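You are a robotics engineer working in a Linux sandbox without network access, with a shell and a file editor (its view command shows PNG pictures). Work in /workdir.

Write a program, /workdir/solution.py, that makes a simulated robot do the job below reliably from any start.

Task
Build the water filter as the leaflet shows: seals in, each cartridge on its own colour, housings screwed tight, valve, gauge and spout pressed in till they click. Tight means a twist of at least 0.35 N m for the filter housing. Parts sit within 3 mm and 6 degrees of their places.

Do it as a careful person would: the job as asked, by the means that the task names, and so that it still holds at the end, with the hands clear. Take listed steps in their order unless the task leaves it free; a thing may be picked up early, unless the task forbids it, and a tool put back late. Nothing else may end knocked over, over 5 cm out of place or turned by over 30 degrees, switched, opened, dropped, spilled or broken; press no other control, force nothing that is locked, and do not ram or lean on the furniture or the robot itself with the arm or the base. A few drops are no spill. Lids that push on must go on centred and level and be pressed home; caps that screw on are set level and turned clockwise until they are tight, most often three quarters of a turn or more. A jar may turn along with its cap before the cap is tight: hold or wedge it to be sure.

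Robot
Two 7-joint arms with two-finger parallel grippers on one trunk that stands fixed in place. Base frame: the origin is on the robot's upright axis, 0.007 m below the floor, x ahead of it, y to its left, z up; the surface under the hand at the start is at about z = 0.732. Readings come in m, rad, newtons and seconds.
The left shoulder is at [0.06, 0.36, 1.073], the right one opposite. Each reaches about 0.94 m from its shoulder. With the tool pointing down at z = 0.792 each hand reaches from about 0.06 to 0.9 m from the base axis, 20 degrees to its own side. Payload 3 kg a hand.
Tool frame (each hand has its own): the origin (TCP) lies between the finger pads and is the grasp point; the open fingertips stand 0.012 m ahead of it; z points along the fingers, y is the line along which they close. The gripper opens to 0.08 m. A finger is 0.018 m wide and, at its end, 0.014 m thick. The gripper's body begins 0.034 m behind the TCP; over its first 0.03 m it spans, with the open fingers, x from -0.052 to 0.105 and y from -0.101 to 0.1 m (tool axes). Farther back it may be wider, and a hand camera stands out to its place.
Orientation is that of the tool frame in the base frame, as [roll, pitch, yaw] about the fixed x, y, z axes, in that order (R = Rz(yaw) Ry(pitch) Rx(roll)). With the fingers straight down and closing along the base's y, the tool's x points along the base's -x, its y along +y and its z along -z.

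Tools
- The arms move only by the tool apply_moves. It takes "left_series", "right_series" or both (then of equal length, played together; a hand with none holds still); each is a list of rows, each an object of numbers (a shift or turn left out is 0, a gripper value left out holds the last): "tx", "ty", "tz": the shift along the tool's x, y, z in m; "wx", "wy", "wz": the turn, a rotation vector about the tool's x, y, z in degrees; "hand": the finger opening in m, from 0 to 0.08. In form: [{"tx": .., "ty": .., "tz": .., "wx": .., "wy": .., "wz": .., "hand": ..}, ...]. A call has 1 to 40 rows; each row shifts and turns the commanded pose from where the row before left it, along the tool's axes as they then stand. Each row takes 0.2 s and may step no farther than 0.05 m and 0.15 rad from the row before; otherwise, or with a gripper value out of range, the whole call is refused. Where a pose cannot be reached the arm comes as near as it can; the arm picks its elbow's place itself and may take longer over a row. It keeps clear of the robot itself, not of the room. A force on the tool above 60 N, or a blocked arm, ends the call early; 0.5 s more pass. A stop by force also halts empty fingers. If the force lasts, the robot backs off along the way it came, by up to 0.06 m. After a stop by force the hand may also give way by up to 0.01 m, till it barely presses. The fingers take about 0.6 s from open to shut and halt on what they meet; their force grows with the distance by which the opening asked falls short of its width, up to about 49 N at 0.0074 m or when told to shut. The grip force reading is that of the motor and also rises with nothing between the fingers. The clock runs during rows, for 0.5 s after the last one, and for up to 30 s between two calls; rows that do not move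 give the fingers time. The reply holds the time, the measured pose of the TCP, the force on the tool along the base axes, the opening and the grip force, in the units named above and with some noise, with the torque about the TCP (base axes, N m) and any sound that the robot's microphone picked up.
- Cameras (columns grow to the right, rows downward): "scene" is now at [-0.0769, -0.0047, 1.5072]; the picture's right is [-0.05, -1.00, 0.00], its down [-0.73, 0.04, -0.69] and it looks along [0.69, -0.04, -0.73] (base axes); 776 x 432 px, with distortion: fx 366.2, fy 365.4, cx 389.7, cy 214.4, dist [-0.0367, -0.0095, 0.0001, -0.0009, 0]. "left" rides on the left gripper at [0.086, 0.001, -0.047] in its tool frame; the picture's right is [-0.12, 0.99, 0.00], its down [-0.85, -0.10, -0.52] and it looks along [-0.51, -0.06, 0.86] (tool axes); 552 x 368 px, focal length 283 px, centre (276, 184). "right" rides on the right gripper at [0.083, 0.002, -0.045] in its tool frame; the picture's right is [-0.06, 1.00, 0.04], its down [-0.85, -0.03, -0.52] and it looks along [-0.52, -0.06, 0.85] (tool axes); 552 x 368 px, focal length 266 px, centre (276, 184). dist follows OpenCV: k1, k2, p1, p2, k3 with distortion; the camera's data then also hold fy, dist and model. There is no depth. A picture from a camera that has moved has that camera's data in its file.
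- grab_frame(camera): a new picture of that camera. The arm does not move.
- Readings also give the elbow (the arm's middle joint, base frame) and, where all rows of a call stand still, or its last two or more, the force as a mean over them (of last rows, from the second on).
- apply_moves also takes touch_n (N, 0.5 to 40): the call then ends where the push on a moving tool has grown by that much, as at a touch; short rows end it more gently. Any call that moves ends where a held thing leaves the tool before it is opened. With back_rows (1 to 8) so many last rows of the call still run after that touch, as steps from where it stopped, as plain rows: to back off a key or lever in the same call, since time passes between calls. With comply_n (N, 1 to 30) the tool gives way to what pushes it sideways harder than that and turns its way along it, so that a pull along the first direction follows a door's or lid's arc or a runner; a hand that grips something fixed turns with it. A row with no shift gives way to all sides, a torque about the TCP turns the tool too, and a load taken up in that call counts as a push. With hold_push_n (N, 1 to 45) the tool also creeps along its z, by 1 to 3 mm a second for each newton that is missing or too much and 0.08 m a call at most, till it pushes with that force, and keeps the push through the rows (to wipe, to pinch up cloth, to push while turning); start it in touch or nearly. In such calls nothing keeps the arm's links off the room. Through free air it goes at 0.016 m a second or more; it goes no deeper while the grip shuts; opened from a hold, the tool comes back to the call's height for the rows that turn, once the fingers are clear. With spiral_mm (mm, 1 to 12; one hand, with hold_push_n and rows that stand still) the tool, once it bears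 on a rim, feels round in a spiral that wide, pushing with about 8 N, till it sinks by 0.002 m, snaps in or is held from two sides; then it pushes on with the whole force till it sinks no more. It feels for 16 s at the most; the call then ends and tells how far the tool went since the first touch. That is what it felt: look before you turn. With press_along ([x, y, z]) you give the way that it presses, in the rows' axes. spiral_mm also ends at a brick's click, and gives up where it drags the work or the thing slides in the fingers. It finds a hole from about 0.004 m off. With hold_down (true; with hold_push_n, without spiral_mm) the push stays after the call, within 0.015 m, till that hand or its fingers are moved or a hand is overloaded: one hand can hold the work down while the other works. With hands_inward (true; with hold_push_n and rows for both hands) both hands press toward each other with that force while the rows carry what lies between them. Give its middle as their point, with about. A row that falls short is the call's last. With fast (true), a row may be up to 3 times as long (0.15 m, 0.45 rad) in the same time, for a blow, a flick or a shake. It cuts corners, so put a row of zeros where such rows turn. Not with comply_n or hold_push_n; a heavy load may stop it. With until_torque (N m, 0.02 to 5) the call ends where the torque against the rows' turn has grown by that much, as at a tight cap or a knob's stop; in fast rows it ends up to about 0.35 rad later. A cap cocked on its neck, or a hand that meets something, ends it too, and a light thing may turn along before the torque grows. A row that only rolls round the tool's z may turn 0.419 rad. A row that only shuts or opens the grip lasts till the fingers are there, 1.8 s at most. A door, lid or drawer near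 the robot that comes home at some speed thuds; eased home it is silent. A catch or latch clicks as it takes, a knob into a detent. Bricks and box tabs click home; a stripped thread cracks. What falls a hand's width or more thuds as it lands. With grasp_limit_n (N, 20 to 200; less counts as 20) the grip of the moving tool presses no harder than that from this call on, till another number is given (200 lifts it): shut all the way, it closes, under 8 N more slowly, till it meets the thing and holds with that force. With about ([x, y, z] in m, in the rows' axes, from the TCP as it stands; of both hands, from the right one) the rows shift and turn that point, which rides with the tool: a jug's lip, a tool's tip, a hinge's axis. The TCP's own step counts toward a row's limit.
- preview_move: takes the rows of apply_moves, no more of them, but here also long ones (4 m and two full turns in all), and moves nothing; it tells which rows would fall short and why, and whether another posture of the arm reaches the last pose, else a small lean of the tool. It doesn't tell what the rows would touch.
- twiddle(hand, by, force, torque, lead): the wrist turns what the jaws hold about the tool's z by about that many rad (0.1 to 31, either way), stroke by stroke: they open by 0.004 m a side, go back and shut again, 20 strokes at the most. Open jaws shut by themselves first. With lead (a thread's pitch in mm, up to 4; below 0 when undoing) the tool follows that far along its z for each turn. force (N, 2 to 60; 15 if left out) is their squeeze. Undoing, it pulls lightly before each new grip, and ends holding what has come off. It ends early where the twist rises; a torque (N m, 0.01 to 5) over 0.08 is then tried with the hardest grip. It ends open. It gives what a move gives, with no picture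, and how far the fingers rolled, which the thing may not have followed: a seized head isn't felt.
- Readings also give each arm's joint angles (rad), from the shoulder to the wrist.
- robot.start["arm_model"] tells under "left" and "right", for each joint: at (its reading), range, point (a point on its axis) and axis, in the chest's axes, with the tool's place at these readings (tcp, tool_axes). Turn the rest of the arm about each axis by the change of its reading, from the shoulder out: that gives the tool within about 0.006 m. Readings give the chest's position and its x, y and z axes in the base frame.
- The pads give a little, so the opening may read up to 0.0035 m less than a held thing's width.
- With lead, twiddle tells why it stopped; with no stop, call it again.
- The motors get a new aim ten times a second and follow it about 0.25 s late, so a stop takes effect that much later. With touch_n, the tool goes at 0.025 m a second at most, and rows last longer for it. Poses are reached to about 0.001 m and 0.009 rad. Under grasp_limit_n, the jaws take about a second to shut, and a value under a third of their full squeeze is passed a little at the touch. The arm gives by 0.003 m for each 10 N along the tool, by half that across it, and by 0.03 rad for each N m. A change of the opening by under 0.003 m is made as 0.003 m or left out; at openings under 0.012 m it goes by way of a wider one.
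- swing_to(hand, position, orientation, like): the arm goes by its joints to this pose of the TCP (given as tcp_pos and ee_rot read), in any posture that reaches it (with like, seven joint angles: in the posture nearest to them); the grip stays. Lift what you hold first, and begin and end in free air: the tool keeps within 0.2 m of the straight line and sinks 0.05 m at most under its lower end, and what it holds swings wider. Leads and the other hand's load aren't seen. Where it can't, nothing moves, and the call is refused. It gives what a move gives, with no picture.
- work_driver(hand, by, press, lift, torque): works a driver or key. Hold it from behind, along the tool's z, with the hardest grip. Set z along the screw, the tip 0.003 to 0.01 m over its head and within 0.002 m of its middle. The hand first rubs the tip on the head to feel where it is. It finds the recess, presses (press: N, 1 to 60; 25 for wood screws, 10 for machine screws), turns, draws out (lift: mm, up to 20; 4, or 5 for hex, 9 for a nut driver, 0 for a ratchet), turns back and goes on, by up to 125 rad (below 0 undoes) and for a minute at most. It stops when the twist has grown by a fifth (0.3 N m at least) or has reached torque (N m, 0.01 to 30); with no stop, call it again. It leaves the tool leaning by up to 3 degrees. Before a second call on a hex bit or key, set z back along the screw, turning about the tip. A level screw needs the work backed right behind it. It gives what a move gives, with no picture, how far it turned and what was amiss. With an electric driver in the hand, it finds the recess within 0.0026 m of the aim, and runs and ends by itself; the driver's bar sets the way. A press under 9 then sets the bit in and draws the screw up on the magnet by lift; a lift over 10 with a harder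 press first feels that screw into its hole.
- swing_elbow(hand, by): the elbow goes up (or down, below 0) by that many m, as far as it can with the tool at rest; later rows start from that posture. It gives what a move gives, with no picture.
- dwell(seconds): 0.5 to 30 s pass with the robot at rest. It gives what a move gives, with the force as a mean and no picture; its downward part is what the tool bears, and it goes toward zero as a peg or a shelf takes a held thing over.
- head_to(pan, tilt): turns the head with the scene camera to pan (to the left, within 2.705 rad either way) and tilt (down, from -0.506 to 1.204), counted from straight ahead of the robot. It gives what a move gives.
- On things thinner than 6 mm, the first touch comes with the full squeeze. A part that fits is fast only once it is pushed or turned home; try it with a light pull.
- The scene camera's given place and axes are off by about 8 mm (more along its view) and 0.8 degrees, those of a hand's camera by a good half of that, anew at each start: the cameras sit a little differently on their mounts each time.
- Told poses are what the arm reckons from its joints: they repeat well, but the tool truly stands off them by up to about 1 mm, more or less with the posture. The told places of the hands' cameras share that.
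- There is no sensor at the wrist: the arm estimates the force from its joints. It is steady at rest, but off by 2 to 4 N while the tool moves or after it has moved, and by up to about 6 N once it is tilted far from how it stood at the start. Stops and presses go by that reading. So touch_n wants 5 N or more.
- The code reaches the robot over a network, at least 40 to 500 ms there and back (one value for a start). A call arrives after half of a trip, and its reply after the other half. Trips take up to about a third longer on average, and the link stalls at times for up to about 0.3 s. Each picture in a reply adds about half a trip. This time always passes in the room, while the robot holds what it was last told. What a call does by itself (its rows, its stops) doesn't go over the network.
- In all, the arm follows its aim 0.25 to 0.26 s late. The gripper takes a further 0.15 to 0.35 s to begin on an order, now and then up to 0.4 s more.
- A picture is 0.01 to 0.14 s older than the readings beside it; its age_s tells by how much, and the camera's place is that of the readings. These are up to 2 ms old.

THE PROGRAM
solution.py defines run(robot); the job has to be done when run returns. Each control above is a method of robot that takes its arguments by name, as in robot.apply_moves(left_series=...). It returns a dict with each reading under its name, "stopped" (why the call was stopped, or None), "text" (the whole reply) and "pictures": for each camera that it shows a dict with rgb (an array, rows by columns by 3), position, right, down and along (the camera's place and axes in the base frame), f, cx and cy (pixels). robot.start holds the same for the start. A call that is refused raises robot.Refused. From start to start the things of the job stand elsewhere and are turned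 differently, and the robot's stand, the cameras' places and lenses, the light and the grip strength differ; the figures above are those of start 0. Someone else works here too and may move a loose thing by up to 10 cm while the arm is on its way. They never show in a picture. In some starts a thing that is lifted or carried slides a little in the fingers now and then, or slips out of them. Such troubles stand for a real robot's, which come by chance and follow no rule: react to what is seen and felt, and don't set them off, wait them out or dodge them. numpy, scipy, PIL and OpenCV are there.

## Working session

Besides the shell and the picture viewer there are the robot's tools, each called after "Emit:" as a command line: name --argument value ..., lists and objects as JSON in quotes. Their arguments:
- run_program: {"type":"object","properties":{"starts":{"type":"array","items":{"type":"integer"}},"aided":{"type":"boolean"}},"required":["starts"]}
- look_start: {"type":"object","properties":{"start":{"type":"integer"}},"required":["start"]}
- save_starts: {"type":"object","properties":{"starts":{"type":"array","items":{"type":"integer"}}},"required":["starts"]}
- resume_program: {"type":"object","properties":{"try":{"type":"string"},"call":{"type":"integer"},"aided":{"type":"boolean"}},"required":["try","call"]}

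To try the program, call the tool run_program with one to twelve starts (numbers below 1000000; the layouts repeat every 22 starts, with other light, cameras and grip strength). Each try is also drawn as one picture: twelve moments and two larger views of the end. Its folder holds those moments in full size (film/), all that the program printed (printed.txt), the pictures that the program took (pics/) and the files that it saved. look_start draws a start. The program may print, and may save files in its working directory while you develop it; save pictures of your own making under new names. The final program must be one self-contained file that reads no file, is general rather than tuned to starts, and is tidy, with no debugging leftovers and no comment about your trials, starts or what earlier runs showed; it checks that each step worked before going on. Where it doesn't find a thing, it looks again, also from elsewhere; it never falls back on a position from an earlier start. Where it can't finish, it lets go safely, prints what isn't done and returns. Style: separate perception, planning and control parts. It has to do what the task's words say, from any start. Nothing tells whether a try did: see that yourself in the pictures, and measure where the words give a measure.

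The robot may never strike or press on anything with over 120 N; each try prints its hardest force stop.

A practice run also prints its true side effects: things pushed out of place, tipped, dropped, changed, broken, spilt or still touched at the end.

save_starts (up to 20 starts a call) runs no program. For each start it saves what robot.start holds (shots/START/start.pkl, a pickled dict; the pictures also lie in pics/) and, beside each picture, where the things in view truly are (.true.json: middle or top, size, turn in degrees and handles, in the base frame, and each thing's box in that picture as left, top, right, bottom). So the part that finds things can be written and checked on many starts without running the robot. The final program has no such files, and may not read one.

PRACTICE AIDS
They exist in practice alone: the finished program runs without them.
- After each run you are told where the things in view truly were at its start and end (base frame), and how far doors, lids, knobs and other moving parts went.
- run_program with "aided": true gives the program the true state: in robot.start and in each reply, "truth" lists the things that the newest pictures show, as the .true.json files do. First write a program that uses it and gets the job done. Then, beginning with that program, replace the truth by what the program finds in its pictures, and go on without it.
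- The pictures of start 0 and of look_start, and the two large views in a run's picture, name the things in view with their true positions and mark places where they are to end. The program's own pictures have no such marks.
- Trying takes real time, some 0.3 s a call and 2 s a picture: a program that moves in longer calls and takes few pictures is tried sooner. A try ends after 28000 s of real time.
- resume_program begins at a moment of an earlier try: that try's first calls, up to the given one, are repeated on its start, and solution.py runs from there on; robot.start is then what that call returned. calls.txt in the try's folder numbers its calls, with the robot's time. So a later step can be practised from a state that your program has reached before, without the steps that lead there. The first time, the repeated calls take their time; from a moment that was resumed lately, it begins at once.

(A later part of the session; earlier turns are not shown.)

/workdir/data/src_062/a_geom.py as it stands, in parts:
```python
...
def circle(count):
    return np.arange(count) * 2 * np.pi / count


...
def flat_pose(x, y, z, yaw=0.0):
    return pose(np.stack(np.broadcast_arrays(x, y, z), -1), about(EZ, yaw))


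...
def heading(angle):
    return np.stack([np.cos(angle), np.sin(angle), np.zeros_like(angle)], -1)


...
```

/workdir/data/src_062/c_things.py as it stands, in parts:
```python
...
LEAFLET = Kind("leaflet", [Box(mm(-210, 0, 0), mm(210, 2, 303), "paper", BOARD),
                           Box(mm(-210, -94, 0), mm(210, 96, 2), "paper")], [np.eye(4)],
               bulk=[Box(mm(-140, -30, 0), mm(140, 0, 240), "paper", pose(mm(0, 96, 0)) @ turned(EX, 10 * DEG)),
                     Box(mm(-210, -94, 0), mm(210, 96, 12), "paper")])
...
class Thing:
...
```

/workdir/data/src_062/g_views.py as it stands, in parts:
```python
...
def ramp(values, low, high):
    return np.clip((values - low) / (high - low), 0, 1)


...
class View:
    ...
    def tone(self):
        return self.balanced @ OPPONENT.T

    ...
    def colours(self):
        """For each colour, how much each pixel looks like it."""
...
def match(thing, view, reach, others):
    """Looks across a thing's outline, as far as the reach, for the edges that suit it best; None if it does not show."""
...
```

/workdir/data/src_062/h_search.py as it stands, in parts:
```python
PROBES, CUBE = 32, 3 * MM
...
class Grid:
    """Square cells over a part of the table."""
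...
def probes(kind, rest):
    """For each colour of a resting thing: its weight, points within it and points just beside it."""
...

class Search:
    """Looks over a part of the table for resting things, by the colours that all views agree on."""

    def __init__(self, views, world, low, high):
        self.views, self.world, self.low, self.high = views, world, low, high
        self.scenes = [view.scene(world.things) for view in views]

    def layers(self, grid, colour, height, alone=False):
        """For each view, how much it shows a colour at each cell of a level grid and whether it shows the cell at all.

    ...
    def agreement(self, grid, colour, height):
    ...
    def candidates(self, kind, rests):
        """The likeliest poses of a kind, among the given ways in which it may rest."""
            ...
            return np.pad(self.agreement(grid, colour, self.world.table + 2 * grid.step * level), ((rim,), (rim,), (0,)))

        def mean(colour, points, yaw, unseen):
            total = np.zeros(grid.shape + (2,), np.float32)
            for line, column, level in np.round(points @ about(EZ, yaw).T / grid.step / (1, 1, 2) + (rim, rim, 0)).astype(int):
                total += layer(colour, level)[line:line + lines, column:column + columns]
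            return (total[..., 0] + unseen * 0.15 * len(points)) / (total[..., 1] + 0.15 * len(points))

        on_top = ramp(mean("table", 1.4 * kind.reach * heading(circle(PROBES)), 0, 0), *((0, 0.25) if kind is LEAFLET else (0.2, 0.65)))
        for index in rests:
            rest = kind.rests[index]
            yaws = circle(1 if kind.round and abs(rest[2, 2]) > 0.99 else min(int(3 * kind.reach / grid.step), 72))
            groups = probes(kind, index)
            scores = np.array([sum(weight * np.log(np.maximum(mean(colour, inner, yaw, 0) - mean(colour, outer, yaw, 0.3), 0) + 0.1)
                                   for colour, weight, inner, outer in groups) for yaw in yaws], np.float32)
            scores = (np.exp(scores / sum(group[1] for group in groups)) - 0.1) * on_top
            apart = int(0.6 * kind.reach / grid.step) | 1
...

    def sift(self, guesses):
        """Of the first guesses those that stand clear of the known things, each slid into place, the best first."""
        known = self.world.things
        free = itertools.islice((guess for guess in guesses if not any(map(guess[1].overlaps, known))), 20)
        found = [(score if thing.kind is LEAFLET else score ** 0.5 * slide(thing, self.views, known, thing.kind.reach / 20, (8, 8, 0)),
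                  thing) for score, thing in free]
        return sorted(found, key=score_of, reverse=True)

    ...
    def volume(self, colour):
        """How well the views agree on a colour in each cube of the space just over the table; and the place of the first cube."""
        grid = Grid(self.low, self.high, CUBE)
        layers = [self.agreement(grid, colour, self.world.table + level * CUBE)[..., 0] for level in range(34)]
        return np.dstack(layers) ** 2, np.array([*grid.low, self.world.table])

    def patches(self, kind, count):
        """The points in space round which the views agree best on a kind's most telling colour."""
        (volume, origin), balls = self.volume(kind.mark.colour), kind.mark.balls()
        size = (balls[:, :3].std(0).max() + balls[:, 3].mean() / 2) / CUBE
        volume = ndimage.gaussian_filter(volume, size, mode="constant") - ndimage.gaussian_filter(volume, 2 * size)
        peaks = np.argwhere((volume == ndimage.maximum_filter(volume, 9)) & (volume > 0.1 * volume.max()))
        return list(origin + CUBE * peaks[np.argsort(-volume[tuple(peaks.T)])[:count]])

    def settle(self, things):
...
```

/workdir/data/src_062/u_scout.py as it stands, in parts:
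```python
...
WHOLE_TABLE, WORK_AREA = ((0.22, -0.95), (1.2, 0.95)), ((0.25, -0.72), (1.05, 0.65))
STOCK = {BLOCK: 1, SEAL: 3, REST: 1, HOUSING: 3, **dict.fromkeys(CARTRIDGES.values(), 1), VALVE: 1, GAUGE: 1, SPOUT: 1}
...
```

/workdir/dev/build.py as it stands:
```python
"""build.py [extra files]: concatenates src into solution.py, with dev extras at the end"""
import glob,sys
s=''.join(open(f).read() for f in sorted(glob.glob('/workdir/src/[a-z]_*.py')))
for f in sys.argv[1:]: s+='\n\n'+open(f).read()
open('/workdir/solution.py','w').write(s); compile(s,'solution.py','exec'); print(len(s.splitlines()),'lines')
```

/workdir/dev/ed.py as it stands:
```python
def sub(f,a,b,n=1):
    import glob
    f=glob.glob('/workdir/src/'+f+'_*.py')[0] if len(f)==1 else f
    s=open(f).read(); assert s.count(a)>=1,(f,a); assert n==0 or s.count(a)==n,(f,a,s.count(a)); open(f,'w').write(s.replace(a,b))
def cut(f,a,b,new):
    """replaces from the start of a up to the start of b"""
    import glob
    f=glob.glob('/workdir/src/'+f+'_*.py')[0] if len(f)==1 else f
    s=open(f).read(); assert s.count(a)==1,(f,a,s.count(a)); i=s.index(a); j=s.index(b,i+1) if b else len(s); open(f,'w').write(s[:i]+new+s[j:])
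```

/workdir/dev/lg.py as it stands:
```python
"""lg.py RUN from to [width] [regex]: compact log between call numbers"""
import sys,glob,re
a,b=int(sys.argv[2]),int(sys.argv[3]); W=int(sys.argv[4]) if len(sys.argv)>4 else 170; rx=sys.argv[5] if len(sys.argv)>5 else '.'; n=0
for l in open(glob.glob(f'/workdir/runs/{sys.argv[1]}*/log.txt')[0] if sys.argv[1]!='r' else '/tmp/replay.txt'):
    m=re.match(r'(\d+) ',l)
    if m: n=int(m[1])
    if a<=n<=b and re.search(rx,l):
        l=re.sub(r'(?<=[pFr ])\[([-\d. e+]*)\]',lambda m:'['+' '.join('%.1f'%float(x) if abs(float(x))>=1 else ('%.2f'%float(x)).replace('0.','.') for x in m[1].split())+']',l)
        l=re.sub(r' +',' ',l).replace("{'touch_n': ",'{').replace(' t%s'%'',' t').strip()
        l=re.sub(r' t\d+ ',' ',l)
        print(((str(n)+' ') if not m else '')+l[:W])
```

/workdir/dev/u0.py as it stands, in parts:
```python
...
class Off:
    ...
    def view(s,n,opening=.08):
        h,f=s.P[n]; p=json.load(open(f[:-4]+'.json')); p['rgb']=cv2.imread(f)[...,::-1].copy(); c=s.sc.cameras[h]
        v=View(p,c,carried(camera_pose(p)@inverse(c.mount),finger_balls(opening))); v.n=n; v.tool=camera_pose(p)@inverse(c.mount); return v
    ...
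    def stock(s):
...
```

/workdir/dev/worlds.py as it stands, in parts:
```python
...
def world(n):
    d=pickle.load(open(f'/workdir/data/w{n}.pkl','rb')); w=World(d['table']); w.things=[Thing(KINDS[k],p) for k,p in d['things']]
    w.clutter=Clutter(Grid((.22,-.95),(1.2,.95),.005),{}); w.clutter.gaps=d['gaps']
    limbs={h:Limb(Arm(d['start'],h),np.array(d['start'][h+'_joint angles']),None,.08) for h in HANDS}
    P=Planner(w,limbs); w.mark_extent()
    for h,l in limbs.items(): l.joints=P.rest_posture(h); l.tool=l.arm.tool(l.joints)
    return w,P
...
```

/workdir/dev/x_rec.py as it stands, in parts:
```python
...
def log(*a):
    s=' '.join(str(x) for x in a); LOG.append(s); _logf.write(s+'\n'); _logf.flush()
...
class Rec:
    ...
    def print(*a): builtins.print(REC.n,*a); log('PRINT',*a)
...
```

```bash
cd /workdir && python dev/lg.py 062_start227 232 256 230
```

```text
232 r rows3 {12.0} p[700.0 -80.6 871.2] F[-1.1 1.5 -1.0] T[-0.15 -0.1 -0.17] w39.8
233 pic left
234 pic right
234 refresh base moved [.25 .29 -.00] 0.0deg sup 0.67 like 0.67 TE [-.10 -.79 .35] yaw 78.0 tilt 0
234 load slid [-.29 .04 .29] r[.07 .31 .01] in base [85.6 22.3 54.8] r[.09 .25 -15.0] sup [.60 .65 .66 .62] d [.26 .16] TE [.50 -.09 .76] yaw 17.0 tilt 0 | base 7 -0.55 0.35] yaw 78.0 tilt 0
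235 r rows24 {8.0} p[700.4 -80.1 843.9] F[-.40 .80 .60] T[-0.06 -0.02 -0.24] w39.8 ["stopped in row 23 (right hand): F changed by as much as was asked; the commanded pose now lies on the row's line, as far along as the tool got"]
236 r rows5 {8.0} p[700.2 -79.9 843.9] F[-1.8 -1.0 -1.8] T[ 0.27 -0.11 -0.15] w39.8 ["stopped in row 5 (right hand): F changed by as much as was asked; the commanded pose now lies on the row's line, as far along as the tool got"]
237 r grip 55 p[700.3 -79.9 844.1] F[-1.7 -1.0 .10] T[ 0.27 -0.1 -0.15] w54.7
238 r rows2 p[699.6 -80.9 903.7] F[-.90 -.40 -1.6] T[ 0.17 -0.09 -0.06] w54.7
239 pic right
240 r swing p[732.1 -87.1 941.5] F[-.50 2.2 -1.5] T[-0.23 0.14 -0.07] w54.7 q[0.29 0.82 0.06 1.14 0.19 1.36 1.09]
241 pic right
241 refresh base moved [.05 -.00 .00] 0.0deg sup 0.68 like 0.81 TE [.12 -.55 .35] yaw 78.0 tilt 0
241 refresh orange cartridge moved [.14 .47 .25] 0.2deg sup 0.71 like 0.96 [86.4 21.9 28.2] r[-.17 .05 -15.0] TE [.11 .30 -.65] yaw 17.0 tilt 0
241 ===== housing at the black spigot
241 pick ['right tilt 78 w58 cost 4.3', None]
242 r grip 80 p[732.1 -87.1 941.5] F[-.20 2.0 -1.8] T[-0.19 0.23 -0.08] w79.8
243 r swing p[814.9 -100.6 969.9] F[-.70 1.4 -1.0] T[ 0.04 -0.06 -0.05] w79.8 q[ 0.23 0.83 0.09 1.13 0.17 1.02 -0.28]
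244 r swing p[846.2 -135.0 816.9] F[-1.1 1.2 -.10] T[ 0.07 -0.08 -0.2 ] w79.8 q[ 0.19 1.08 0.1 1.11 0.16 0.68 -1.66]
245 pic right
245 refresh housing moved [-.41 .80 .00] 0.3deg sup 0.42 like 0.93 TE [.57 -2.4 -1.1] yaw 9.0 tilt 90
246 r rows5 {8.0} p[858.5 -119.4 760.2] F[-3.3 1.8 .90] T[-0.08 -0.18 -0.32] w79.8
247 r grip 0 p[858.5 -119.3 760.3] F[-3.2 2.0 .70] T[-0.16 -0.26 -0.28] w56.4
248 r rows5 p[858.9 -119.0 830.0] F[-.50 .00 -2.9] T[ 0.03 -0.08 -0.21] w56.4
249 r swing p[821.6 -143.6 843.1] F[.20 1.3 .40] T[-0.12 0.03 -0.1 ] w1.4 ['heard: thud', 'stopped (right hand): the held thing left the tool; the commanded pose is now the measured one'] q[ 0.04 1.08 0.26 1.04 0.25 1. -0.93]
249 PRINT housing at the black spigot: the housing slipped out of the fingers
250 r rows2 p[822.1 -168.8 897.6] F[1.2 1.6 1.2] T[-0.17 0.03 -0.06] w0.0
251 l swing p[299.1 500.1 1169.8] F[-.90 -2.5 .80] T[ 0.2 -0.09 0.1 ] w80.0 ['heard: thud, thud, thud'] q[-0.43 -0.92 -0.07 2.58 -0.06 1.48 0.73]
252 r swing p[725.4 -193.8 956.0] F[.60 .90 -.40] T[ 0. 0.17 -0.02] w0.0 q[-0.04 0.78 0.21 1.23 0.35 1.49 0.82]
253 pic right
254 r swing p[736.4 -307.2 887.5] F[-.30 2.0 .20] T[-0.27 -0.01 -0.21] w0.0 q[-0.21 0.83 0.22 1.33 0.34 1.35 -2.15]
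255 pic right
256 r swing p[670.4 -178.3 946.3] F[.90 -.20 -.20] T[ 0.06 0.28 -0.25] w0.0 q[ 0.19 0.54 0.16 1.59 -0.22 1.26 -0.72]
```

View /workdir/runs/062_start227/film.png

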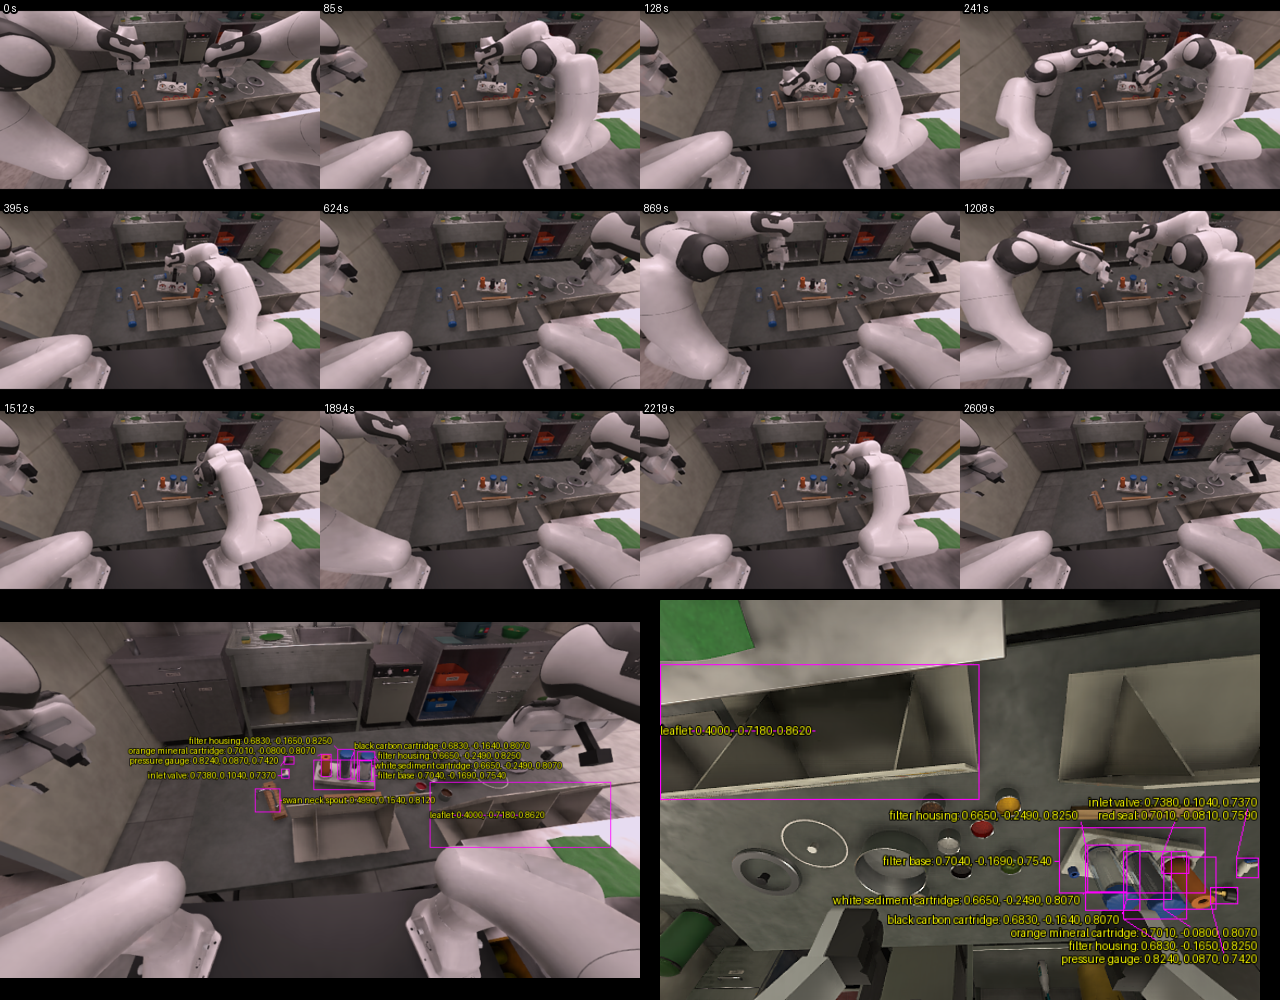

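```bash
cd /workdir && cat > /tmp/e.py <<'EOF'
exec(open('/workdir/dev/ed.py').read())
cut('h','''        on_top = ramp(mean("table", 1.4''','''    def sift(self''','''        def match(groups, yaw):
            total = sum(weight * np.log(np.maximum(mean(colour, inner, yaw, 0) - mean(colour, outer, yaw, 0.3), 0) + 0.1)
                        for colour, weight, inner, outer in groups)
            return (np.exp(total / sum(group[1] for group in groups)) - 0.1) * on_top

        on_top = ramp(mean("table", 1.4 * kind.reach * heading(circle(PROBES)), 0, 0), *((0, 0.25) if kind is LEAFLET else (0.2, 0.65)))
        for index in rests:
            rest, apart = kind.rests[index], int(0.6 * kind.reach / grid.step) | 1
            yaws = circle(1 if kind.round and abs(rest[2, 2]) > 0.99 else min(int(3 * kind.reach / grid.step), 72))
            scores = (match(probes(kind, index), yaw) for yaw in yaws)
            best = peaks(np.fromiter(scores, (np.float32, grid.shape), len(yaws)), (len(yaws) // 4 | 1, apart, apart), 0.06)
            for rank, (score, (turn, *cell)) in enumerate(best[:20]):
                frame = flat_pose(*(grid.low + grid.step * np.array(cell)), self.world.table, yaws[turn]) @ rest
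                found.append((score / (3 + rank + 2 * index), score, Thing(kind, frame)))
        return [guess[1:] for guess in sorted(found, key=score_of, reverse=True)]

''')
sub('h','''class Search:
''','''def peaks(values, window, least):
    """The highest values within windows, with their indices, the best first. The first axis wraps round."""
    tops = ndimage.maximum_filter(values, window, mode=("wrap", "nearest", "nearest"))
    return sorted(((values[tuple(cell)], cell) for cell in np.argwhere((values == tops) & (values > least))), key=score_of, reverse=True)


class Search:
''')
sub('h','''        peaks = np.argwhere((volume == ndimage.maximum_filter(volume, 9)) & (volume > 0.1 * volume.max()))
        return list(origin + CUBE * peaks[np.argsort(-volume[tuple(peaks.T)])[:count]])
''','''        return [origin + CUBE * cell for _, cell in peaks(volume, 9, 0.1 * volume.max())[:count]]
''')
EOF
python /tmp/e.py && python -c "import numpy; print(numpy.__version__)" && OMP_NUM_THREADS=1 python dev/v2.py 062_start222 60 400
```

```text
2.3.5
start 90.152Traceback (most recent call last):
  File "/workdir/dev/v2.py", line 29, in <module>
    try: run(rp)
         ~~~^^^^
  File "/workdir/src/v_skills.py", line 394, in run
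    step()
    ~~~~^^
  File "/workdir/src/v_skills.py", line 379, in build
    self.scout.take_stock()
    ~~~~~~~~~~~~~~~~~~~~~^^
  File "/workdir/src/u_scout.py", line 162, in take_stock
    if self.find_base(views):
       ~~~~~~~~~~~~~~^^^^^^^
  File "/workdir/src/u_scout.py", line 124, in find_base
    for _, base in Search(views, world, *WORK_AREA).candidates(BASE, [0])[:4]:
                   ~~~~~~~~~~~~~~~~~~~~~~~~~~~~~~~~~~~~~~~~~~~^^^^^^^^^^^
  File "/workdir/src/h_search.py", line 120, in candidates
    best = peaks(np.fromiter(scores, (np.float32, grid.shape), len(yaws)), (len(yaws) // 4 | 1, apart, apart), 0.06)
TypeError: 'dict' object is not callable
```

```bash
cd /workdir && python dev/lg.py 062_start227 374 396 250
```

```text
374 REFUSED swing_to it found no way there; nothing moved
375 l swing p[322.7 171.4 817.8] F[-1.3 -.70 .10] T[ 0.04 -0.23 0. ] w80.0 q[-0.78 0.15 1.25 2.85 -1.97 0.33 -0.76]
376 REFUSED swing_to it found no way there; nothing moved
377 l swing p[319.9 170.1 816.2] F[-.90 .00 -.40] T[-0.13 -0.27 -0.02] w80.0 q[-0.78 0.16 1.25 2.85 -1.96 0.35 -0.73]
378 REFUSED swing_to it found no way there; nothing moved
379 l rows1 p[317.0 167.8 815.1] F[.20 .40 -.60] T[ 0. -0.09 -0.13] w80.0
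380 REFUSED swing_to it found no way there; nothing moved
381 REFUSED swing_to it found no way there; nothing moved
382 l swing p[314.9 166.2 813.8] F[1.2 .00 -.10] T[ 0.03 -0.09 -0.07] w80.0 q[-0.76 0.18 1.26 2.86 -1.95 0.38 -0.65]
383 REFUSED swing_to it found no way there; nothing moved
384 l rows1 p[311.8 164.9 813.4] F[-.50 -1.8 -.40] T[ 0.17 -0.14 0. ] w80.0
385 REFUSED swing_to it found no way there; nothing moved
386 REFUSED swing_to it found no way there; nothing moved
387 l rows1 p[308.9 163.3 812.3] F[1.5 -.20 1.2] T[-0.09 0.05 0.04] w80.0
388 REFUSED swing_to it found no way there; nothing moved
389 l rows1 p[307.8 161.0 814.8] F[.00 -.80 1.8] T[ 0.08 -0.2 -0.1 ] w80.0
390 pic left
390 refresh housing moved [-1.6 -.04 .00] 0.0deg sup 0.43 like 0.71 TE [.13 -.51 -1.1] yaw -78.0 tilt 90
391 l rows5 {8.0} p[331.2 161.4 760.0] F[.90 -2.9 1.2] T[ 0.34 -0.08 0.11] w80.0
392 l grip 0 p[331.6 161.7 760.0] F[1.8 .00 .30] T[-0.1 0.07 -0.11] w56.8 ['stopped in row 1 (left hand): F passed its limit at 64 N (the readings are from after the stop); the commanded pose is now the measured one']
392 PRINT housing at the black spigot: the left fingers were stopped: stopped in row 1 (left hand): the force on the tool passed its limit at 64 N (the readings are from after the stop); the commanded pose is now the measured one
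393 l grip 74 p[331.6 161.7 760.2] F[.70 -.30 1.0] T[-0.02 -0.04 -0.02] w73.6
394 l rows2 p[307.3 161.7 815.0] F[-.70 -.90 .10] T[-0.1 -0.21 -0.02] w73.6
395 l swing p[451.8 472.1 1062.1] F[-.20 -.50 .00] T[-0.03 -0.17 -0.13] w73.6 q[-0.56 -0.52 0.59 2.72 -1. 0.9 -0.47]
396 l swing p[300.9 500.1 1169.6] F[-.90 -1.2 .70] T[ 0.17 -0.03 -0.03] w73.6 q[-0.41 -0.92 -0.08 2.58 -0.07 1.48 -0.45]
```

```bash
cd /workdir && sed -i 's/peaks/PK/g' dev/v2.py && OMP_NUM_THREADS=1 python dev/v2.py 062_start222 60 400
```

```text
start 90.06
end
(28, 'take_stock/find_missing/__init__/scene') 253 460
(28, 'take_stock/find_missing/find/candidates') 276 504
(28, 'take_stock/find_missing/find/sift') 400 460
(28, 'take_stock/find_missing/find/best') 400 460
(28, 'take_stock/find_missing/in_block/fit_resting') 414 414
(28, 'take_stock/find_missing/in_block/credit') 414 414
(28, 'take_stock/find_missing/in_block/best') 414 414
(28, 'take_stock/find_missing/clutter/layers') 415 420
(28, 'take_stock/find_missing/clutter/apply') 421 421
(28, 'take_stock/find_missing/clutter/distance') 427 430
(28, 'take_stock/find_missing/clutter') 432 432
(28, 'take_stock/find_missing/clutter/__init__') 432 432
(49, 'take_stock/find_missing/__init__/scene') 334 428
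(49, 'take_stock/find_missing/best/fit_resting') 334 428
(49, 'take_stock/find_missing/best/credit') 334 428
(49, 'take_stock/find_missing/find/candidates') 334 469
(49, 'take_stock/find_missing/find/sift') 367 428
(49, 'take_stock/find_missing/find/best') 367 428
(49, 'take_stock/find_missing/clutter') 389 405
(49, 'take_stock/find_missing/clutter/distance') 398 405
(49, 'take_stock/find_missing/clutter/apply') 404 405
(49, 'take_stock/find_missing/clutter/__init__') 405 405
peak 503.916 time 73.1806743144989Exception in thread Thread-1 (watch):
```

```bash
cd /workdir && sed -n 55,130p src/h_search.py && cat > /tmp/t.py <<'EOF'
exec(open('/workdir/dev/u0.py').read())
import tracemalloc,time
o=Off('054_start228'); o.stock(); w=o.w
V=[o.view(n) for n in list(o.P)[:16]]
print({k:str(v.dtype) for k,v in V[0].colours.items()},V[0].tone.dtype)
w.things=[w.base]
S=Search(V,w,*WORK_AREA); [v.colours for v in V]
print(S.agreement(Grid(*WORK_AREA,.01),'red',.73).dtype,S.agreement(Grid(*WORK_AREA,.01),'table',.73).dtype)
for kind in STOCK:
    tracemalloc.start(); t0=time.time(); S.candidates(kind,range(min(kind.usual,len(kind.rests)))); print(kind.name,[x//10**6 for x in tracemalloc.get_traced_memory()],'%.1f'%(time.time()-t0)); tracemalloc.stop()
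EOF
OMP_NUM_THREADS=1 python /tmp/t.py
```

```text
        groups.append((colour, patch.sum() ** 0.25, *sets))
    return groups


def peaks(values, window, least):
    """The highest values within windows, with their indices, the best first. The first axis wraps round."""
    tops = ndimage.maximum_filter(values, window, mode=("wrap", "nearest", "nearest"))
    return sorted(((values[tuple(cell)], cell) for cell in np.argwhere((values == tops) & (values > least))), key=score_of, reverse=True)


class Search:
    """Looks over a part of the table for resting things, by the colours that all views agree on."""

    def __init__(self, views, world, low, high):
        self.views, self.world, self.low, self.high = views, world, low, high
        self.scenes = [view.scene(world.things) for view in views]

    def layers(self, grid, colour, height, alone=False):
        """For each view, how much it shows a colour at each cell of a level grid and whether it shows the cell at all.

        Nothing shows before a known thing that may look the same.
        """
        points = grid.points(height).astype(np.float32)
        distinct = ~np.isin(COLOURS, ("paper", colour, "white" if colour in ("table", "paper", "metal") else ""))
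        distinct[COLOURS.index("table")] = True
        for view, (depths, behind) in zip(self.views, self.scenes):
            flat = view.flattened(np.dstack([view.colours[colour], depths * distinct[behind]]), grid, height)
            ahead = points @ view.pose[:3, 2].astype(np.float32) - np.float32(place(view.pose) @ view.pose[:3, 2])
            yield flat[..., 0], flat[..., 1] > np.maximum(ahead - 0.006, 8 if alone else 0.01)

    def agreement(self, grid, colour, height):
        values, seen = map(np.array, zip(*self.layers(grid, colour, height)))
        count = seen.sum(0, dtype=np.float32)
        if colour == "table":
            value = (values * seen).max(0) * ramp(count, -0.5, min(len(self.views), 2))
        else:
            value = np.exp((np.log(values + 0.08) * seen).sum(0) / np.maximum(count, 1)) - 0.08
        trust = count / (count + 0.7)
        return np.dstack([value * trust, trust])

    def candidates(self, kind, rests):
        """The likeliest poses of a kind, among the given ways in which it may rest."""
        grid, found = Grid(self.low, self.high, kind.grain), []
        rim, (lines, columns) = int(1.5 * kind.reach / grid.step) + 5, grid.shape

        @cache
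        def layer(colour, level):
            return np.pad(self.agreement(grid, colour, self.world.table + 2 * grid.step * level), ((rim,), (rim,), (0,)))

        def mean(colour, points, yaw, unseen):
            total = np.zeros(grid.shape + (2,), np.float32)
            for line, column, level in np.round(points @ about(EZ, yaw).T / grid.step / (1, 1, 2) + (rim, rim, 0)).astype(int):
                total += layer(colour, level)[line:line + lines, column:column + columns]
            return (total[..., 0] + unseen * 0.15 * len(points)) / (total[..., 1] + 0.15 * len(points))

        def match(groups, yaw):
            total = sum(weight * np.log(np.maximum(mean(colour, inner, yaw, 0) - mean(colour, outer, yaw, 0.3), 0) + 0.1)
                        for colour, weight, inner, outer in groups)
            return (np.exp(total / sum(group[1] for group in groups)) - 0.1) * on_top

        on_top = ramp(mean("table", 1.4 * kind.reach * heading(circle(PROBES)), 0, 0), *((0, 0.25) if kind is LEAFLET else (0.2, 0.65)))
        for index in rests:
            rest, apart = kind.rests[index], int(0.6 * kind.reach / grid.step) | 1
            yaws = circle(1 if kind.round and abs(rest[2, 2]) > 0.99 else min(int(3 * kind.reach / grid.step), 72))
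            scores = (match(probes(kind, index), yaw) for yaw in yaws)
            best = peaks(np.fromiter(scores, (np.float32, grid.shape), len(yaws)), (len(yaws) // 4 | 1, apart, apart), 0.06)
            for rank, (score, (turn, *cell)) in enumerate(best[:20]):
                frame = flat_pose(*(grid.low + grid.step * np.array(cell)), self.world.table, yaws[turn]) @ rest
                found.append((score / (3 + rank + 2 * index), score, Thing(kind, frame)))
        return [guess[1:] for guess in sorted(found, key=score_of, reverse=True)]

    def sift(self, guesses):
        """Of the first guesses those that stand clear of the known things, each slid into place, the best first."""
        known = self.world.things
        free = itertools.islice((guess for guess in guesses if not any(map(guess[1].overlaps, known))), 20)
        found = [(score if thing.kind is LEAFLET else score ** 0.5 * slide(thing, self.views, known, thing.kind.reach / 20, (8, 8, 0)),
{'table': 'float32', 'white': 'float32', 'paper': 'float32', 'black': 'float32', 'blue': 'float32', 'clear': 'float32', 'red': 'float32', 'orange': 'float32', 'wood': 'float32', 'brass': 'float32', 'metal': 'float32'} float32
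float32 float32
block [0, 61] 0.7
seal [0, 49] 0.3
rest [0, 40] 0.4
housing [0, 87] 1.6
black cartridge [0, 48] 0.3
white cartridge [0, 48] 0.3
orange cartridge [0, 48] 0.3
valve [0, 78] 1.6
gauge [0, 99] 2.6
spout [0, 88] 1.5
```

```bash
cd /workdir && python dev/build.py && python dev/lint.py | tail -1 && python -c "import runpy; runpy.run_path('solution.py')" && cp -r src data/src_063 && cp solution.py data/solution_063.py && OMP_NUM_THREADS=1 python dev/u5.py 2>&1 | tail -9
```

```text
2956 lines
[]
tumbled 0.61 [ 620.045 -133.28    11.888] tilt 24 take 0.7
-- on the plate
find 0.03 [ 735.453 -456.115   16.   ] tilt 0 take inf
tumbled 0.60 [ 772.774 -155.307   28.071] tilt 0 take 0.1
[array([ -61., -318.,    3.])]
close find 0.03 [ 820.78  -142.544    2.   ] tilt 0 take 0.5
tumbled 0.73 [ 772.945 -155.154   28.442] tilt 1 take 0.1
close find 0.01 [ 810.15  -133.113    2.   ] tilt 0 take 0.7
tumbled 0.77 [ 772.639 -155.397   27.934] tilt 1 take 0.1
```

Emit:
run_program --starts '[249,250,251,252,253,254,255,256]'

```text
start 249: the program ran to its end; ended at 1853 s after 941 calls; force stops 0; side effects: none; picture: runs/063_start249/film.png
truly, at the start (base frame, m): filter base middle [0.706, -0.169, 0.754], turned 78.0 degrees; red seal middle [0.571, -0.272, 0.745], turned -2.0 degrees; white sediment cartridge middle [0.459, -0.43, 0.779], turned 79.0 degrees; red seal middle [0.571, -0.187, 0.745], turned -172.0 degrees; black carbon cartridge middle [0.811, -0.204, 0.779], turned 144.0 degrees; red seal middle [0.569, -0.102, 0.745], turned -11.0 degrees; orange mineral cartridge middle [0.578, -0.355, 0.779], turned -11.0 degrees; filter housing middle [0.851, -0.067, 0.757], turned 9.0 degrees; filter housing middle [0.634,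 0.302, 0.757], turned 99.0 degrees; filter housing middle [0.385, 0.172, 0.757], turned -78.0 degrees; inlet valve middle [0.74, 0.106, 0.737], turned -86.0 degrees; pressure gauge middle [0.824, 0.086, 0.742], turned -59.0 degrees; swan neck spout middle [0.499, 0.153, 0.812], turned 108.0 degrees; leaflet middle [0.396, -0.145, 0.862], turned 93.0 degrees; turmeric cup middle [0.542, -0.444, 0.746], turned 52.0 degrees; seal rest middle [0.569, -0.191, 0.736], turned 91.0 degrees
truly, at the end (base frame, m): filter base middle [0.704, -0.168, 0.754], turned 78.0 degrees; white sediment cartridge middle [0.666, -0.248, 0.807], turned -72.0 degrees; red seal middle [0.699, -0.08, 0.759], turned 63.0 degrees; black carbon cartridge middle [0.682, -0.164, 0.807], turned 153.0 degrees; orange mineral cartridge middle [0.7, -0.079, 0.807], turned 21.0 degrees; filter housing middle [0.665, -0.248, 0.825], turned -174.0 degrees; filter housing middle [0.7, -0.079, 0.825], turned -44.0 degrees; filter housing middle [0.683, -0.164, 0.825], turned 21.0 degrees; inlet valve middle [0.723, -0.297, 0.784], turned 79.0 degrees; pressure gauge middle [0.739, -0.219, 0.779], turned 79.0 degrees; swan neck spout middle [0.775, -0.037, 0.835], turned 79.0 degrees; leaflet middle [0.4, -0.718, 0.862], turned 95.0 degrees
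seal at the white spigot: the seal is not properly between the fingers
housing at the black spigot: the housing met something on its way down
housing at the black spigot: the housing slipped out of the fingers
The water filter is built.

start 250: the program ran to its end; ended at 1494 s after 776 calls; force stops 0; side effects: none; picture: runs/063_start250/film.png
truly, at the start (base frame, m): filter base middle [0.721, -0.171, 0.756], turned 88.0 degrees; red seal middle [0.615, -0.236, 0.747], turned -155.0 degrees; white sediment cartridge middle [0.875, -0.104, 0.781], turned -63.0 degrees; red seal middle [0.582, -0.152, 0.747], turned -7.0 degrees; black carbon cartridge middle [0.928, -0.347, 0.781], turned 39.0 degrees; red seal middle [0.557, -0.063, 0.747], turned 177.0 degrees; orange mineral cartridge middle [0.586, -0.333, 0.781], turned 5.0 degrees; filter housing middle [0.786, 0.037, 0.759], turned 97.0 degrees; filter housing middle [0.688, 0.281, 0.759], turned -58.0 degrees; filter housing middle [0.42, 0.146, 0.759], turned -94.0 degrees; inlet valve middle [0.634, 0.062, 0.739], turned -74.0 degrees; pressure gauge middle [0.506, 0.252, 0.748], turned 74.0 degrees; swan neck spout middle [0.577, 0.154, 0.814], turned 102.0 degrees; leaflet middle [0.42, -0.178, 0.864], turned 95.0 degrees; fittings block middle [0.651, 0.138, 0.742], turned 102.0 degrees; turmeric cup middle [0.575, -0.428, 0.748], turned 14.0 degrees
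truly, at the end (base frame, m): filter base middle [0.721, -0.171, 0.756], turned 87.0 degrees; white sediment cartridge middle [0.695, -0.256, 0.809], turned 114.0 degrees; black carbon cartridge middle [0.698, -0.17, 0.809], turned 170.0 degrees; orange mineral cartridge middle [0.703, -0.084, 0.809], turned 28.0 degrees; filter housing middle [0.695, -0.256, 0.827], turned -165.0 degrees; filter housing middle [0.703, -0.084, 0.827], turned 10.0 degrees; filter housing middle [0.699, -0.17, 0.827], turned 105.0 degrees; inlet valve middle [0.759, -0.295, 0.786], turned 87.0 degrees; pressure gauge middle [0.763, -0.216, 0.781], turned 88.0 degrees; swan neck spout middle [0.771, -0.031, 0.837], turned 89.0 degrees; leaflet middle [0.425, -0.701, 0.864], turned 89.0 degrees
The water filter is built.

start 251: the program ran to its end; ended at 1586 s after 762 calls; force stops 0; side effects: none; picture: runs/063_start251/film.png
truly, at the start (base frame, m): filter base middle [0.715, -0.171, 0.757], turned 97.0 degrees; red seal middle [0.571, -0.238, 0.748], turned -23.0 degrees; white sediment cartridge middle [0.861, -0.27, 0.782], turned 172.0 degrees; red seal middle [0.584, -0.15, 0.748], turned -170.0 degrees; black carbon cartridge middle [0.781, -0.403, 0.782], turned 16.0 degrees; red seal middle [0.585, -0.065, 0.748], turned 6.0 degrees; orange mineral cartridge middle [0.571, -0.345, 0.782], turned 117.0 degrees; filter housing middle [0.812, 0.122, 0.76], turned 159.0 degrees; filter housing middle [0.573, 0.03, 0.76], turned 124.0 degrees; filter housing middle [0.682, 0.316, 0.76], turned -131.0 degrees; inlet valve middle [0.417, 0.135, 0.739], turned 20.0 degrees; pressure gauge middle [0.668, 0.057, 0.745], turned 109.0 degrees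; swan neck spout middle [0.493, 0.165, 0.814], turned 93.0 degrees; seal rest middle [0.58, -0.154, 0.739], turned 85.0 degrees; leaflet middle [0.389, -0.16, 0.864], turned 90.0 degrees; turmeric cup middle [0.559, -0.467, 0.749], turned 19.0 degrees
truly, at the end (base frame, m): filter base middle [0.779, -0.172, 0.757], turned -34.0 degrees; white sediment cartridge middle [0.719, -0.106, 0.81], turned -167.0 degrees; black carbon cartridge middle [0.791, -0.155, 0.81], turned -93.0 degrees; red seal middle [0.719, -0.107, 0.762], turned 174.0 degrees; orange mineral cartridge middle [0.863, -0.202, 0.81], turned 8.0 degrees; filter housing middle [0.863, -0.202, 0.828], turned 171.0 degrees; filter housing middle [0.72, -0.106, 0.828], turned 15.0 degrees; filter housing middle [0.791, -0.154, 0.828], turned -100.0 degrees; inlet valve middle [0.653, -0.141, 0.786], turned -34.0 degrees; pressure gauge middle [0.719, -0.185, 0.782], turned -34.0 degrees; swan neck spout middle [0.874, -0.288, 0.838], turned -34.0 degrees; leaflet middle [0.389, -0.722, 0.864], turned 93.0 degrees
The water filter is built.

start 252: the program ran to its end; ended at 2052 s after 804 calls; force stops 0; side effects: none; picture: runs/063_start252/film.png
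truly, at the start (base frame, m): filter base middle [0.588, 0.013, 0.742], turned -14.0 degrees; red seal middle [0.77, 0.212, 0.733], turned -155.0 degrees; white sediment cartridge middle [0.536, 0.223, 0.767], turned 165.0 degrees; red seal middle [0.773, 0.124, 0.733], turned -152.0 degrees; black carbon cartridge middle [0.858, -0.145, 0.767], turned 41.0 degrees; red seal middle [0.786, 0.039, 0.733], turned -11.0 degrees; orange mineral cartridge middle [0.7, 0.267, 0.767], turned 149.0 degrees; filter housing middle [0.776, -0.13, 0.746], turned -9.0 degrees; filter housing middle [0.949, -0.208, 0.746], turned -105.0 degrees; filter housing middle [0.697, 0.156, 0.781], turned 175.0 degrees; inlet valve middle [0.715, -0.232, 0.725], turned 165.0 degrees; pressure gauge middle [0.639, -0.155, 0.73], turned 174.0 degrees; swan neck spout middle [0.834, -0.305, 0.8], turned -74.0 degrees; cardamom cup middle [0.619, 0.354, 0.734], turned 11.0 degrees; fittings block middle [0.758, -0.295, 0.728], turned -74.0 degrees; dried ginger cup middle [0.54, 0.469, 0.734], turned 172.0 degrees
truly, at the end (base frame, m): filter base middle [0.584, 0.014, 0.742], turned -11.0 degrees; red seal middle [0.673, 0.02, 0.747], turned -118.0 degrees; white sediment cartridge middle [0.503, 0.051, 0.795], turned 155.0 degrees; red seal middle [0.589, 0.035, 0.747], turned -104.0 degrees; black carbon cartridge middle [0.589, 0.036, 0.795], turned -174.0 degrees; red seal middle [0.504, 0.052, 0.747], turned -111.0 degrees; orange mineral cartridge middle [0.672, 0.019, 0.795], turned 128.0 degrees; filter housing middle [0.588, 0.036, 0.813], turned -164.0 degrees; filter housing middle [0.958, -0.262, 0.746], turned 98.0 degrees; filter housing middle [0.504, 0.051, 0.813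], turned 159.0 degrees; inlet valve middle [0.715, -0.232, 0.725], turned 165.0 degrees; pressure gauge middle [0.639, -0.155, 0.73], turned 174.0 degrees; swan neck spout middle [0.834, -0.305, 0.8], turned -74.0 degrees
housing at the black spigot: the housing is not where it was
housing at the orange spigot: no housing can be taken as it lies
housing at the orange spigot: no housing can be taken as it lies
housing at the orange spigot: no housing can be taken as it lies
housing at the orange spigot: no housing can be taken as it lies
housing at the orange spigot: no housing can be taken as it lies
housing at the orange spigot: no housing can be taken as it lies
housing at the orange spigot: no housing can be taken as it lies
housing at the orange spigot: no housing can be taken as it lies
Stopped: the housing at the orange spigot could not be fitted.
Not done: housing at the orange spigot, valve, gauge, spout.

start 253: the program ran to its end; ended at 1373 s after 723 calls; force stops 0; side effects: none; picture: runs/063_start253/film.png
truly, at the start (base frame, m): filter base middle [0.531, 0.077, 0.742], turned -12.0 degrees; red seal middle [0.753, 0.214, 0.733], turned 3.0 degrees; white sediment cartridge middle [0.799, 0.107, 0.767], turned -127.0 degrees; red seal middle [0.732, 0.138, 0.733], turned -43.0 degrees; black carbon cartridge middle [0.71, -0.115, 0.767], turned 96.0 degrees; red seal middle [0.713, 0.047, 0.733], turned -172.0 degrees; orange mineral cartridge middle [0.725, 0.329, 0.767], turned 117.0 degrees; filter housing middle [0.507, -0.11, 0.746], turned 108.0 degrees; filter housing middle [0.526, 0.294, 0.781], turned 175.0 degrees; filter housing middle [0.868, -0.174, 0.746], turned 32.0 degrees; inlet valve middle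 [0.523, -0.048, 0.725], turned -162.0 degrees; pressure gauge middle [0.785, -0.193, 0.735], turned -51.0 degrees; swan neck spout middle [0.682, -0.29, 0.8], turned -126.0 degrees; fittings block middle [0.643, -0.224, 0.728], turned -126.0 degrees; seal rest middle [0.733, 0.132, 0.724], turned -106.0 degrees; turmeric cup middle [0.715, 0.402, 0.734], turned -164.0 degrees
truly, at the end (base frame, m): filter base middle [0.529, 0.073, 0.742], turned -11.0 degrees; red seal middle [0.533, 0.095, 0.747], turned -89.0 degrees; white sediment cartridge middle [0.449, 0.111, 0.795], turned 16.0 degrees; red seal middle [0.619, 0.079, 0.747], turned -73.0 degrees; black carbon cartridge middle [0.533, 0.095, 0.795], turned 119.0 degrees; orange mineral cartridge middle [0.618, 0.078, 0.795], turned 80.0 degrees; filter housing middle [0.449, 0.111, 0.813], turned 121.0 degrees; filter housing middle [0.618, 0.078, 0.813], turned 148.0 degrees; filter housing middle [0.533, 0.095, 0.813], turned 147.0 degrees; inlet valve middle [0.4, 0.053, 0.772], turned -10.0 degrees; pressure gauge middle [0.478, 0.038, 0.767], turned -10.0 degrees; swan neck spout middle [0.661, 0.003, 0.823], turned -10.0 degrees
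orange cartridge: the orange cartridge slipped out of the fingers
The water filter is built.

start 254: the program ran to its end; ended at 1425 s after 714 calls; force stops 0; side effects: none; picture: runs/063_start254/film.png
truly, at the start (base frame, m): filter base middle [0.449, -0.042, 0.759], turned -93.0 degrees; red seal middle [0.801, 0.113, 0.75], turned -12.0 degrees; white sediment cartridge middle [0.604, 0.183, 0.784], turned -81.0 degrees; red seal middle [0.762, 0.03, 0.75], turned -13.0 degrees; black carbon cartridge middle [0.771, -0.268, 0.784], turned -88.0 degrees; red seal middle [0.725, -0.039, 0.75], turned 144.0 degrees; orange mineral cartridge middle [0.67, 0.089, 0.784], turned 166.0 degrees; filter housing middle [0.49, -0.325, 0.762], turned -129.0 degrees; filter housing middle [0.672, -0.234, 0.762], turned -170.0 degrees; filter housing middle [0.718, 0.19, 0.798], turned -176.0 degrees; inlet valve middle [0.66, -0.096, 0.741], turned -101.0 degrees; pressure gauge middle [0.557, -0.272, 0.746], turned -140.0 degrees; swan neck spout middle [0.735, -0.445, 0.816], turned -90.0 degrees; cardamom cup middle [0.574, 0.275, 0.751], turned 44.0 degrees; chilli cup middle [0.733, 0.275, 0.751], turned -10.0 degrees; salt cup middle [0.699, 0.375, 0.751], turned 177.0 degrees
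truly, at the end (base frame, m): filter base middle [0.445, -0.043, 0.759], turned -93.0 degrees; white sediment cartridge middle [0.471, 0.042, 0.812], turned -99.0 degrees; black carbon cartridge middle [0.467, -0.044, 0.812], turned -57.0 degrees; red seal middle [0.468, -0.045, 0.764], turned 45.0 degrees; orange mineral cartridge middle [0.462, -0.13, 0.812], turned 132.0 degrees; filter housing middle [0.467, -0.044, 0.83], turned -60.0 degrees; filter housing middle [0.472, 0.042, 0.83], turned -96.0 degrees; filter housing middle [0.462, -0.13, 0.83], turned 139.0 degrees; inlet valve middle [0.408, 0.082, 0.788], turned -93.0 degrees; pressure gauge middle [0.403, 0.003, 0.784], turned -93.0 degrees; swan neck spout middle [0.393, -0.183, 0.84], turned -93.0 degrees
The water filter is built.

start 255: the program ran to its end; ended at 2122 s after 932 calls; force stops 1, the hardest at 60 N; side effects: none; picture: runs/063_start255/film.png
truly, at the start (base frame, m): filter base middle [0.788, -0.051, 0.758], turned 121.0 degrees; red seal middle [0.702, -0.176, 0.749], turned 32.0 degrees; white sediment cartridge middle [0.92, 0.098, 0.783], turned 178.0 degrees; red seal middle [0.658, -0.099, 0.749], turned -119.0 degrees; black carbon cartridge middle [0.944, -0.162, 0.783], turned -109.0 degrees; red seal middle [0.624, -0.02, 0.749], turned -168.0 degrees; orange mineral cartridge middle [0.737, -0.262, 0.783], turned 31.0 degrees; filter housing middle [0.895, 0.183, 0.762], turned 78.0 degrees; filter housing middle [0.695, 0.107, 0.762], turned 120.0 degrees; filter housing middle [0.581, 0.076, 0.797], turned 16.0 degrees; inlet valve middle [0.655, 0.323, 0.741], turned -145.0 degrees; pressure gauge middle [0.752, 0.274, 0.746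], turned 163.0 degrees; swan neck spout middle [0.571, 0.248, 0.816], turned 94.0 degrees; leaflet middle [0.541, -0.246, 0.866], turned 106.0 degrees; fittings block middle [0.643, 0.222, 0.744], turned 94.0 degrees; seal rest middle [0.66, -0.098, 0.74], turned 117.0 degrees
truly, at the end (base frame, m): filter base middle [0.747, 0.022, 0.758], turned -71.0 degrees; red seal middle [0.768, 0.029, 0.763], turned -24.0 degrees; white sediment cartridge middle [0.74, 0.11, 0.811], turned -23.0 degrees; red seal middle [0.795, -0.052, 0.763], turned -39.0 degrees; black carbon cartridge middle [0.768, 0.03, 0.811], turned 155.0 degrees; orange mineral cartridge middle [0.797, -0.052, 0.811], turned -137.0 degrees; filter housing middle [0.768, 0.029, 0.829], turned -131.0 degrees; filter housing middle [0.74, 0.111, 0.829], turned -8.0 degrees; filter housing middle [0.796, -0.052, 0.829], turned 177.0 degrees; inlet valve middle [0.665, 0.123, 0.788], turned -71.0 degrees; pressure gauge middle [0.691, 0.048, 0.783], turned -70.0 degrees; swan neck spout middle [0.752, -0.127, 0.839], turned -71.0 degrees
seal at the white spigot: the right fingers were stopped: stopped in row 1 (right hand): the force on the tool passed its limit at 60 N (the readings are from after the stop); the commanded pose is now the measured one
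valve: the valve has slid too far in the fingers
The water filter is built.

start 256: the program ran to its end; ended at 1413 s after 713 calls; force stops 0; side effects: none; picture: runs/063_start256/film.png
truly, at the start (base frame, m): filter base middle [0.495, -0.025, 0.76], turned -55.0 degrees; red seal middle [0.762, 0.092, 0.751], turned -174.0 degrees; white sediment cartridge middle [0.647, 0.204, 0.785], turned -59.0 degrees; red seal middle [0.777, 0.003, 0.751], turned 18.0 degrees; black carbon cartridge middle [0.745, 0.171, 0.785], turned 155.0 degrees; red seal middle [0.797, -0.083, 0.751], turned -145.0 degrees; orange mineral cartridge middle [0.597, -0.238, 0.785], turned -178.0 degrees; filter housing middle [0.523, 0.199, 0.799], turned 174.0 degrees; filter housing middle [0.687, -0.185, 0.763], turned -9.0 degrees; filter housing middle [0.663, -0.448, 0.763], turned -151.0 degrees; inlet valve middle [0.78, -0.197, 0.743], turned 64.0 degrees; pressure gauge middle [0.48, -0.26, 0.748], turned 2.0 degrees; swan neck spout middle [0.792, -0.353, 0.818], turned -92.0 degrees; fittings block middle [0.723, -0.32, 0.746], turned -92.0 degrees; chilli cup middle [0.633, 0.317, 0.752], turned -72.0 degrees; seal rest middle [0.781, 0.004, 0.742], turned -78.0 degrees
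truly, at the end (base frame, m): filter base middle [0.494, -0.025, 0.76], turned -55.0 degrees; white sediment cartridge middle [0.463, 0.057, 0.813], turned -90.0 degrees; black carbon cartridge middle [0.512, -0.013, 0.813], turned 135.0 degrees; red seal middle [0.563, -0.083, 0.765], turned -125.0 degrees; orange mineral cartridge middle [0.562, -0.082, 0.813], turned -164.0 degrees; filter housing middle [0.562, -0.083, 0.831], turned 139.0 degrees; filter housing middle [0.463, 0.058, 0.831], turned 15.0 degrees; filter housing middle [0.512, -0.013, 0.831], turned -115.0 degrees; inlet valve middle [0.388, 0.05, 0.789], turned -55.0 degrees; pressure gauge middle [0.433, -0.015, 0.785], turned -54.0 degrees; swan neck spout middle [0.541, -0.167, 0.841], turned -54.0 degrees
The water filter is built.
```

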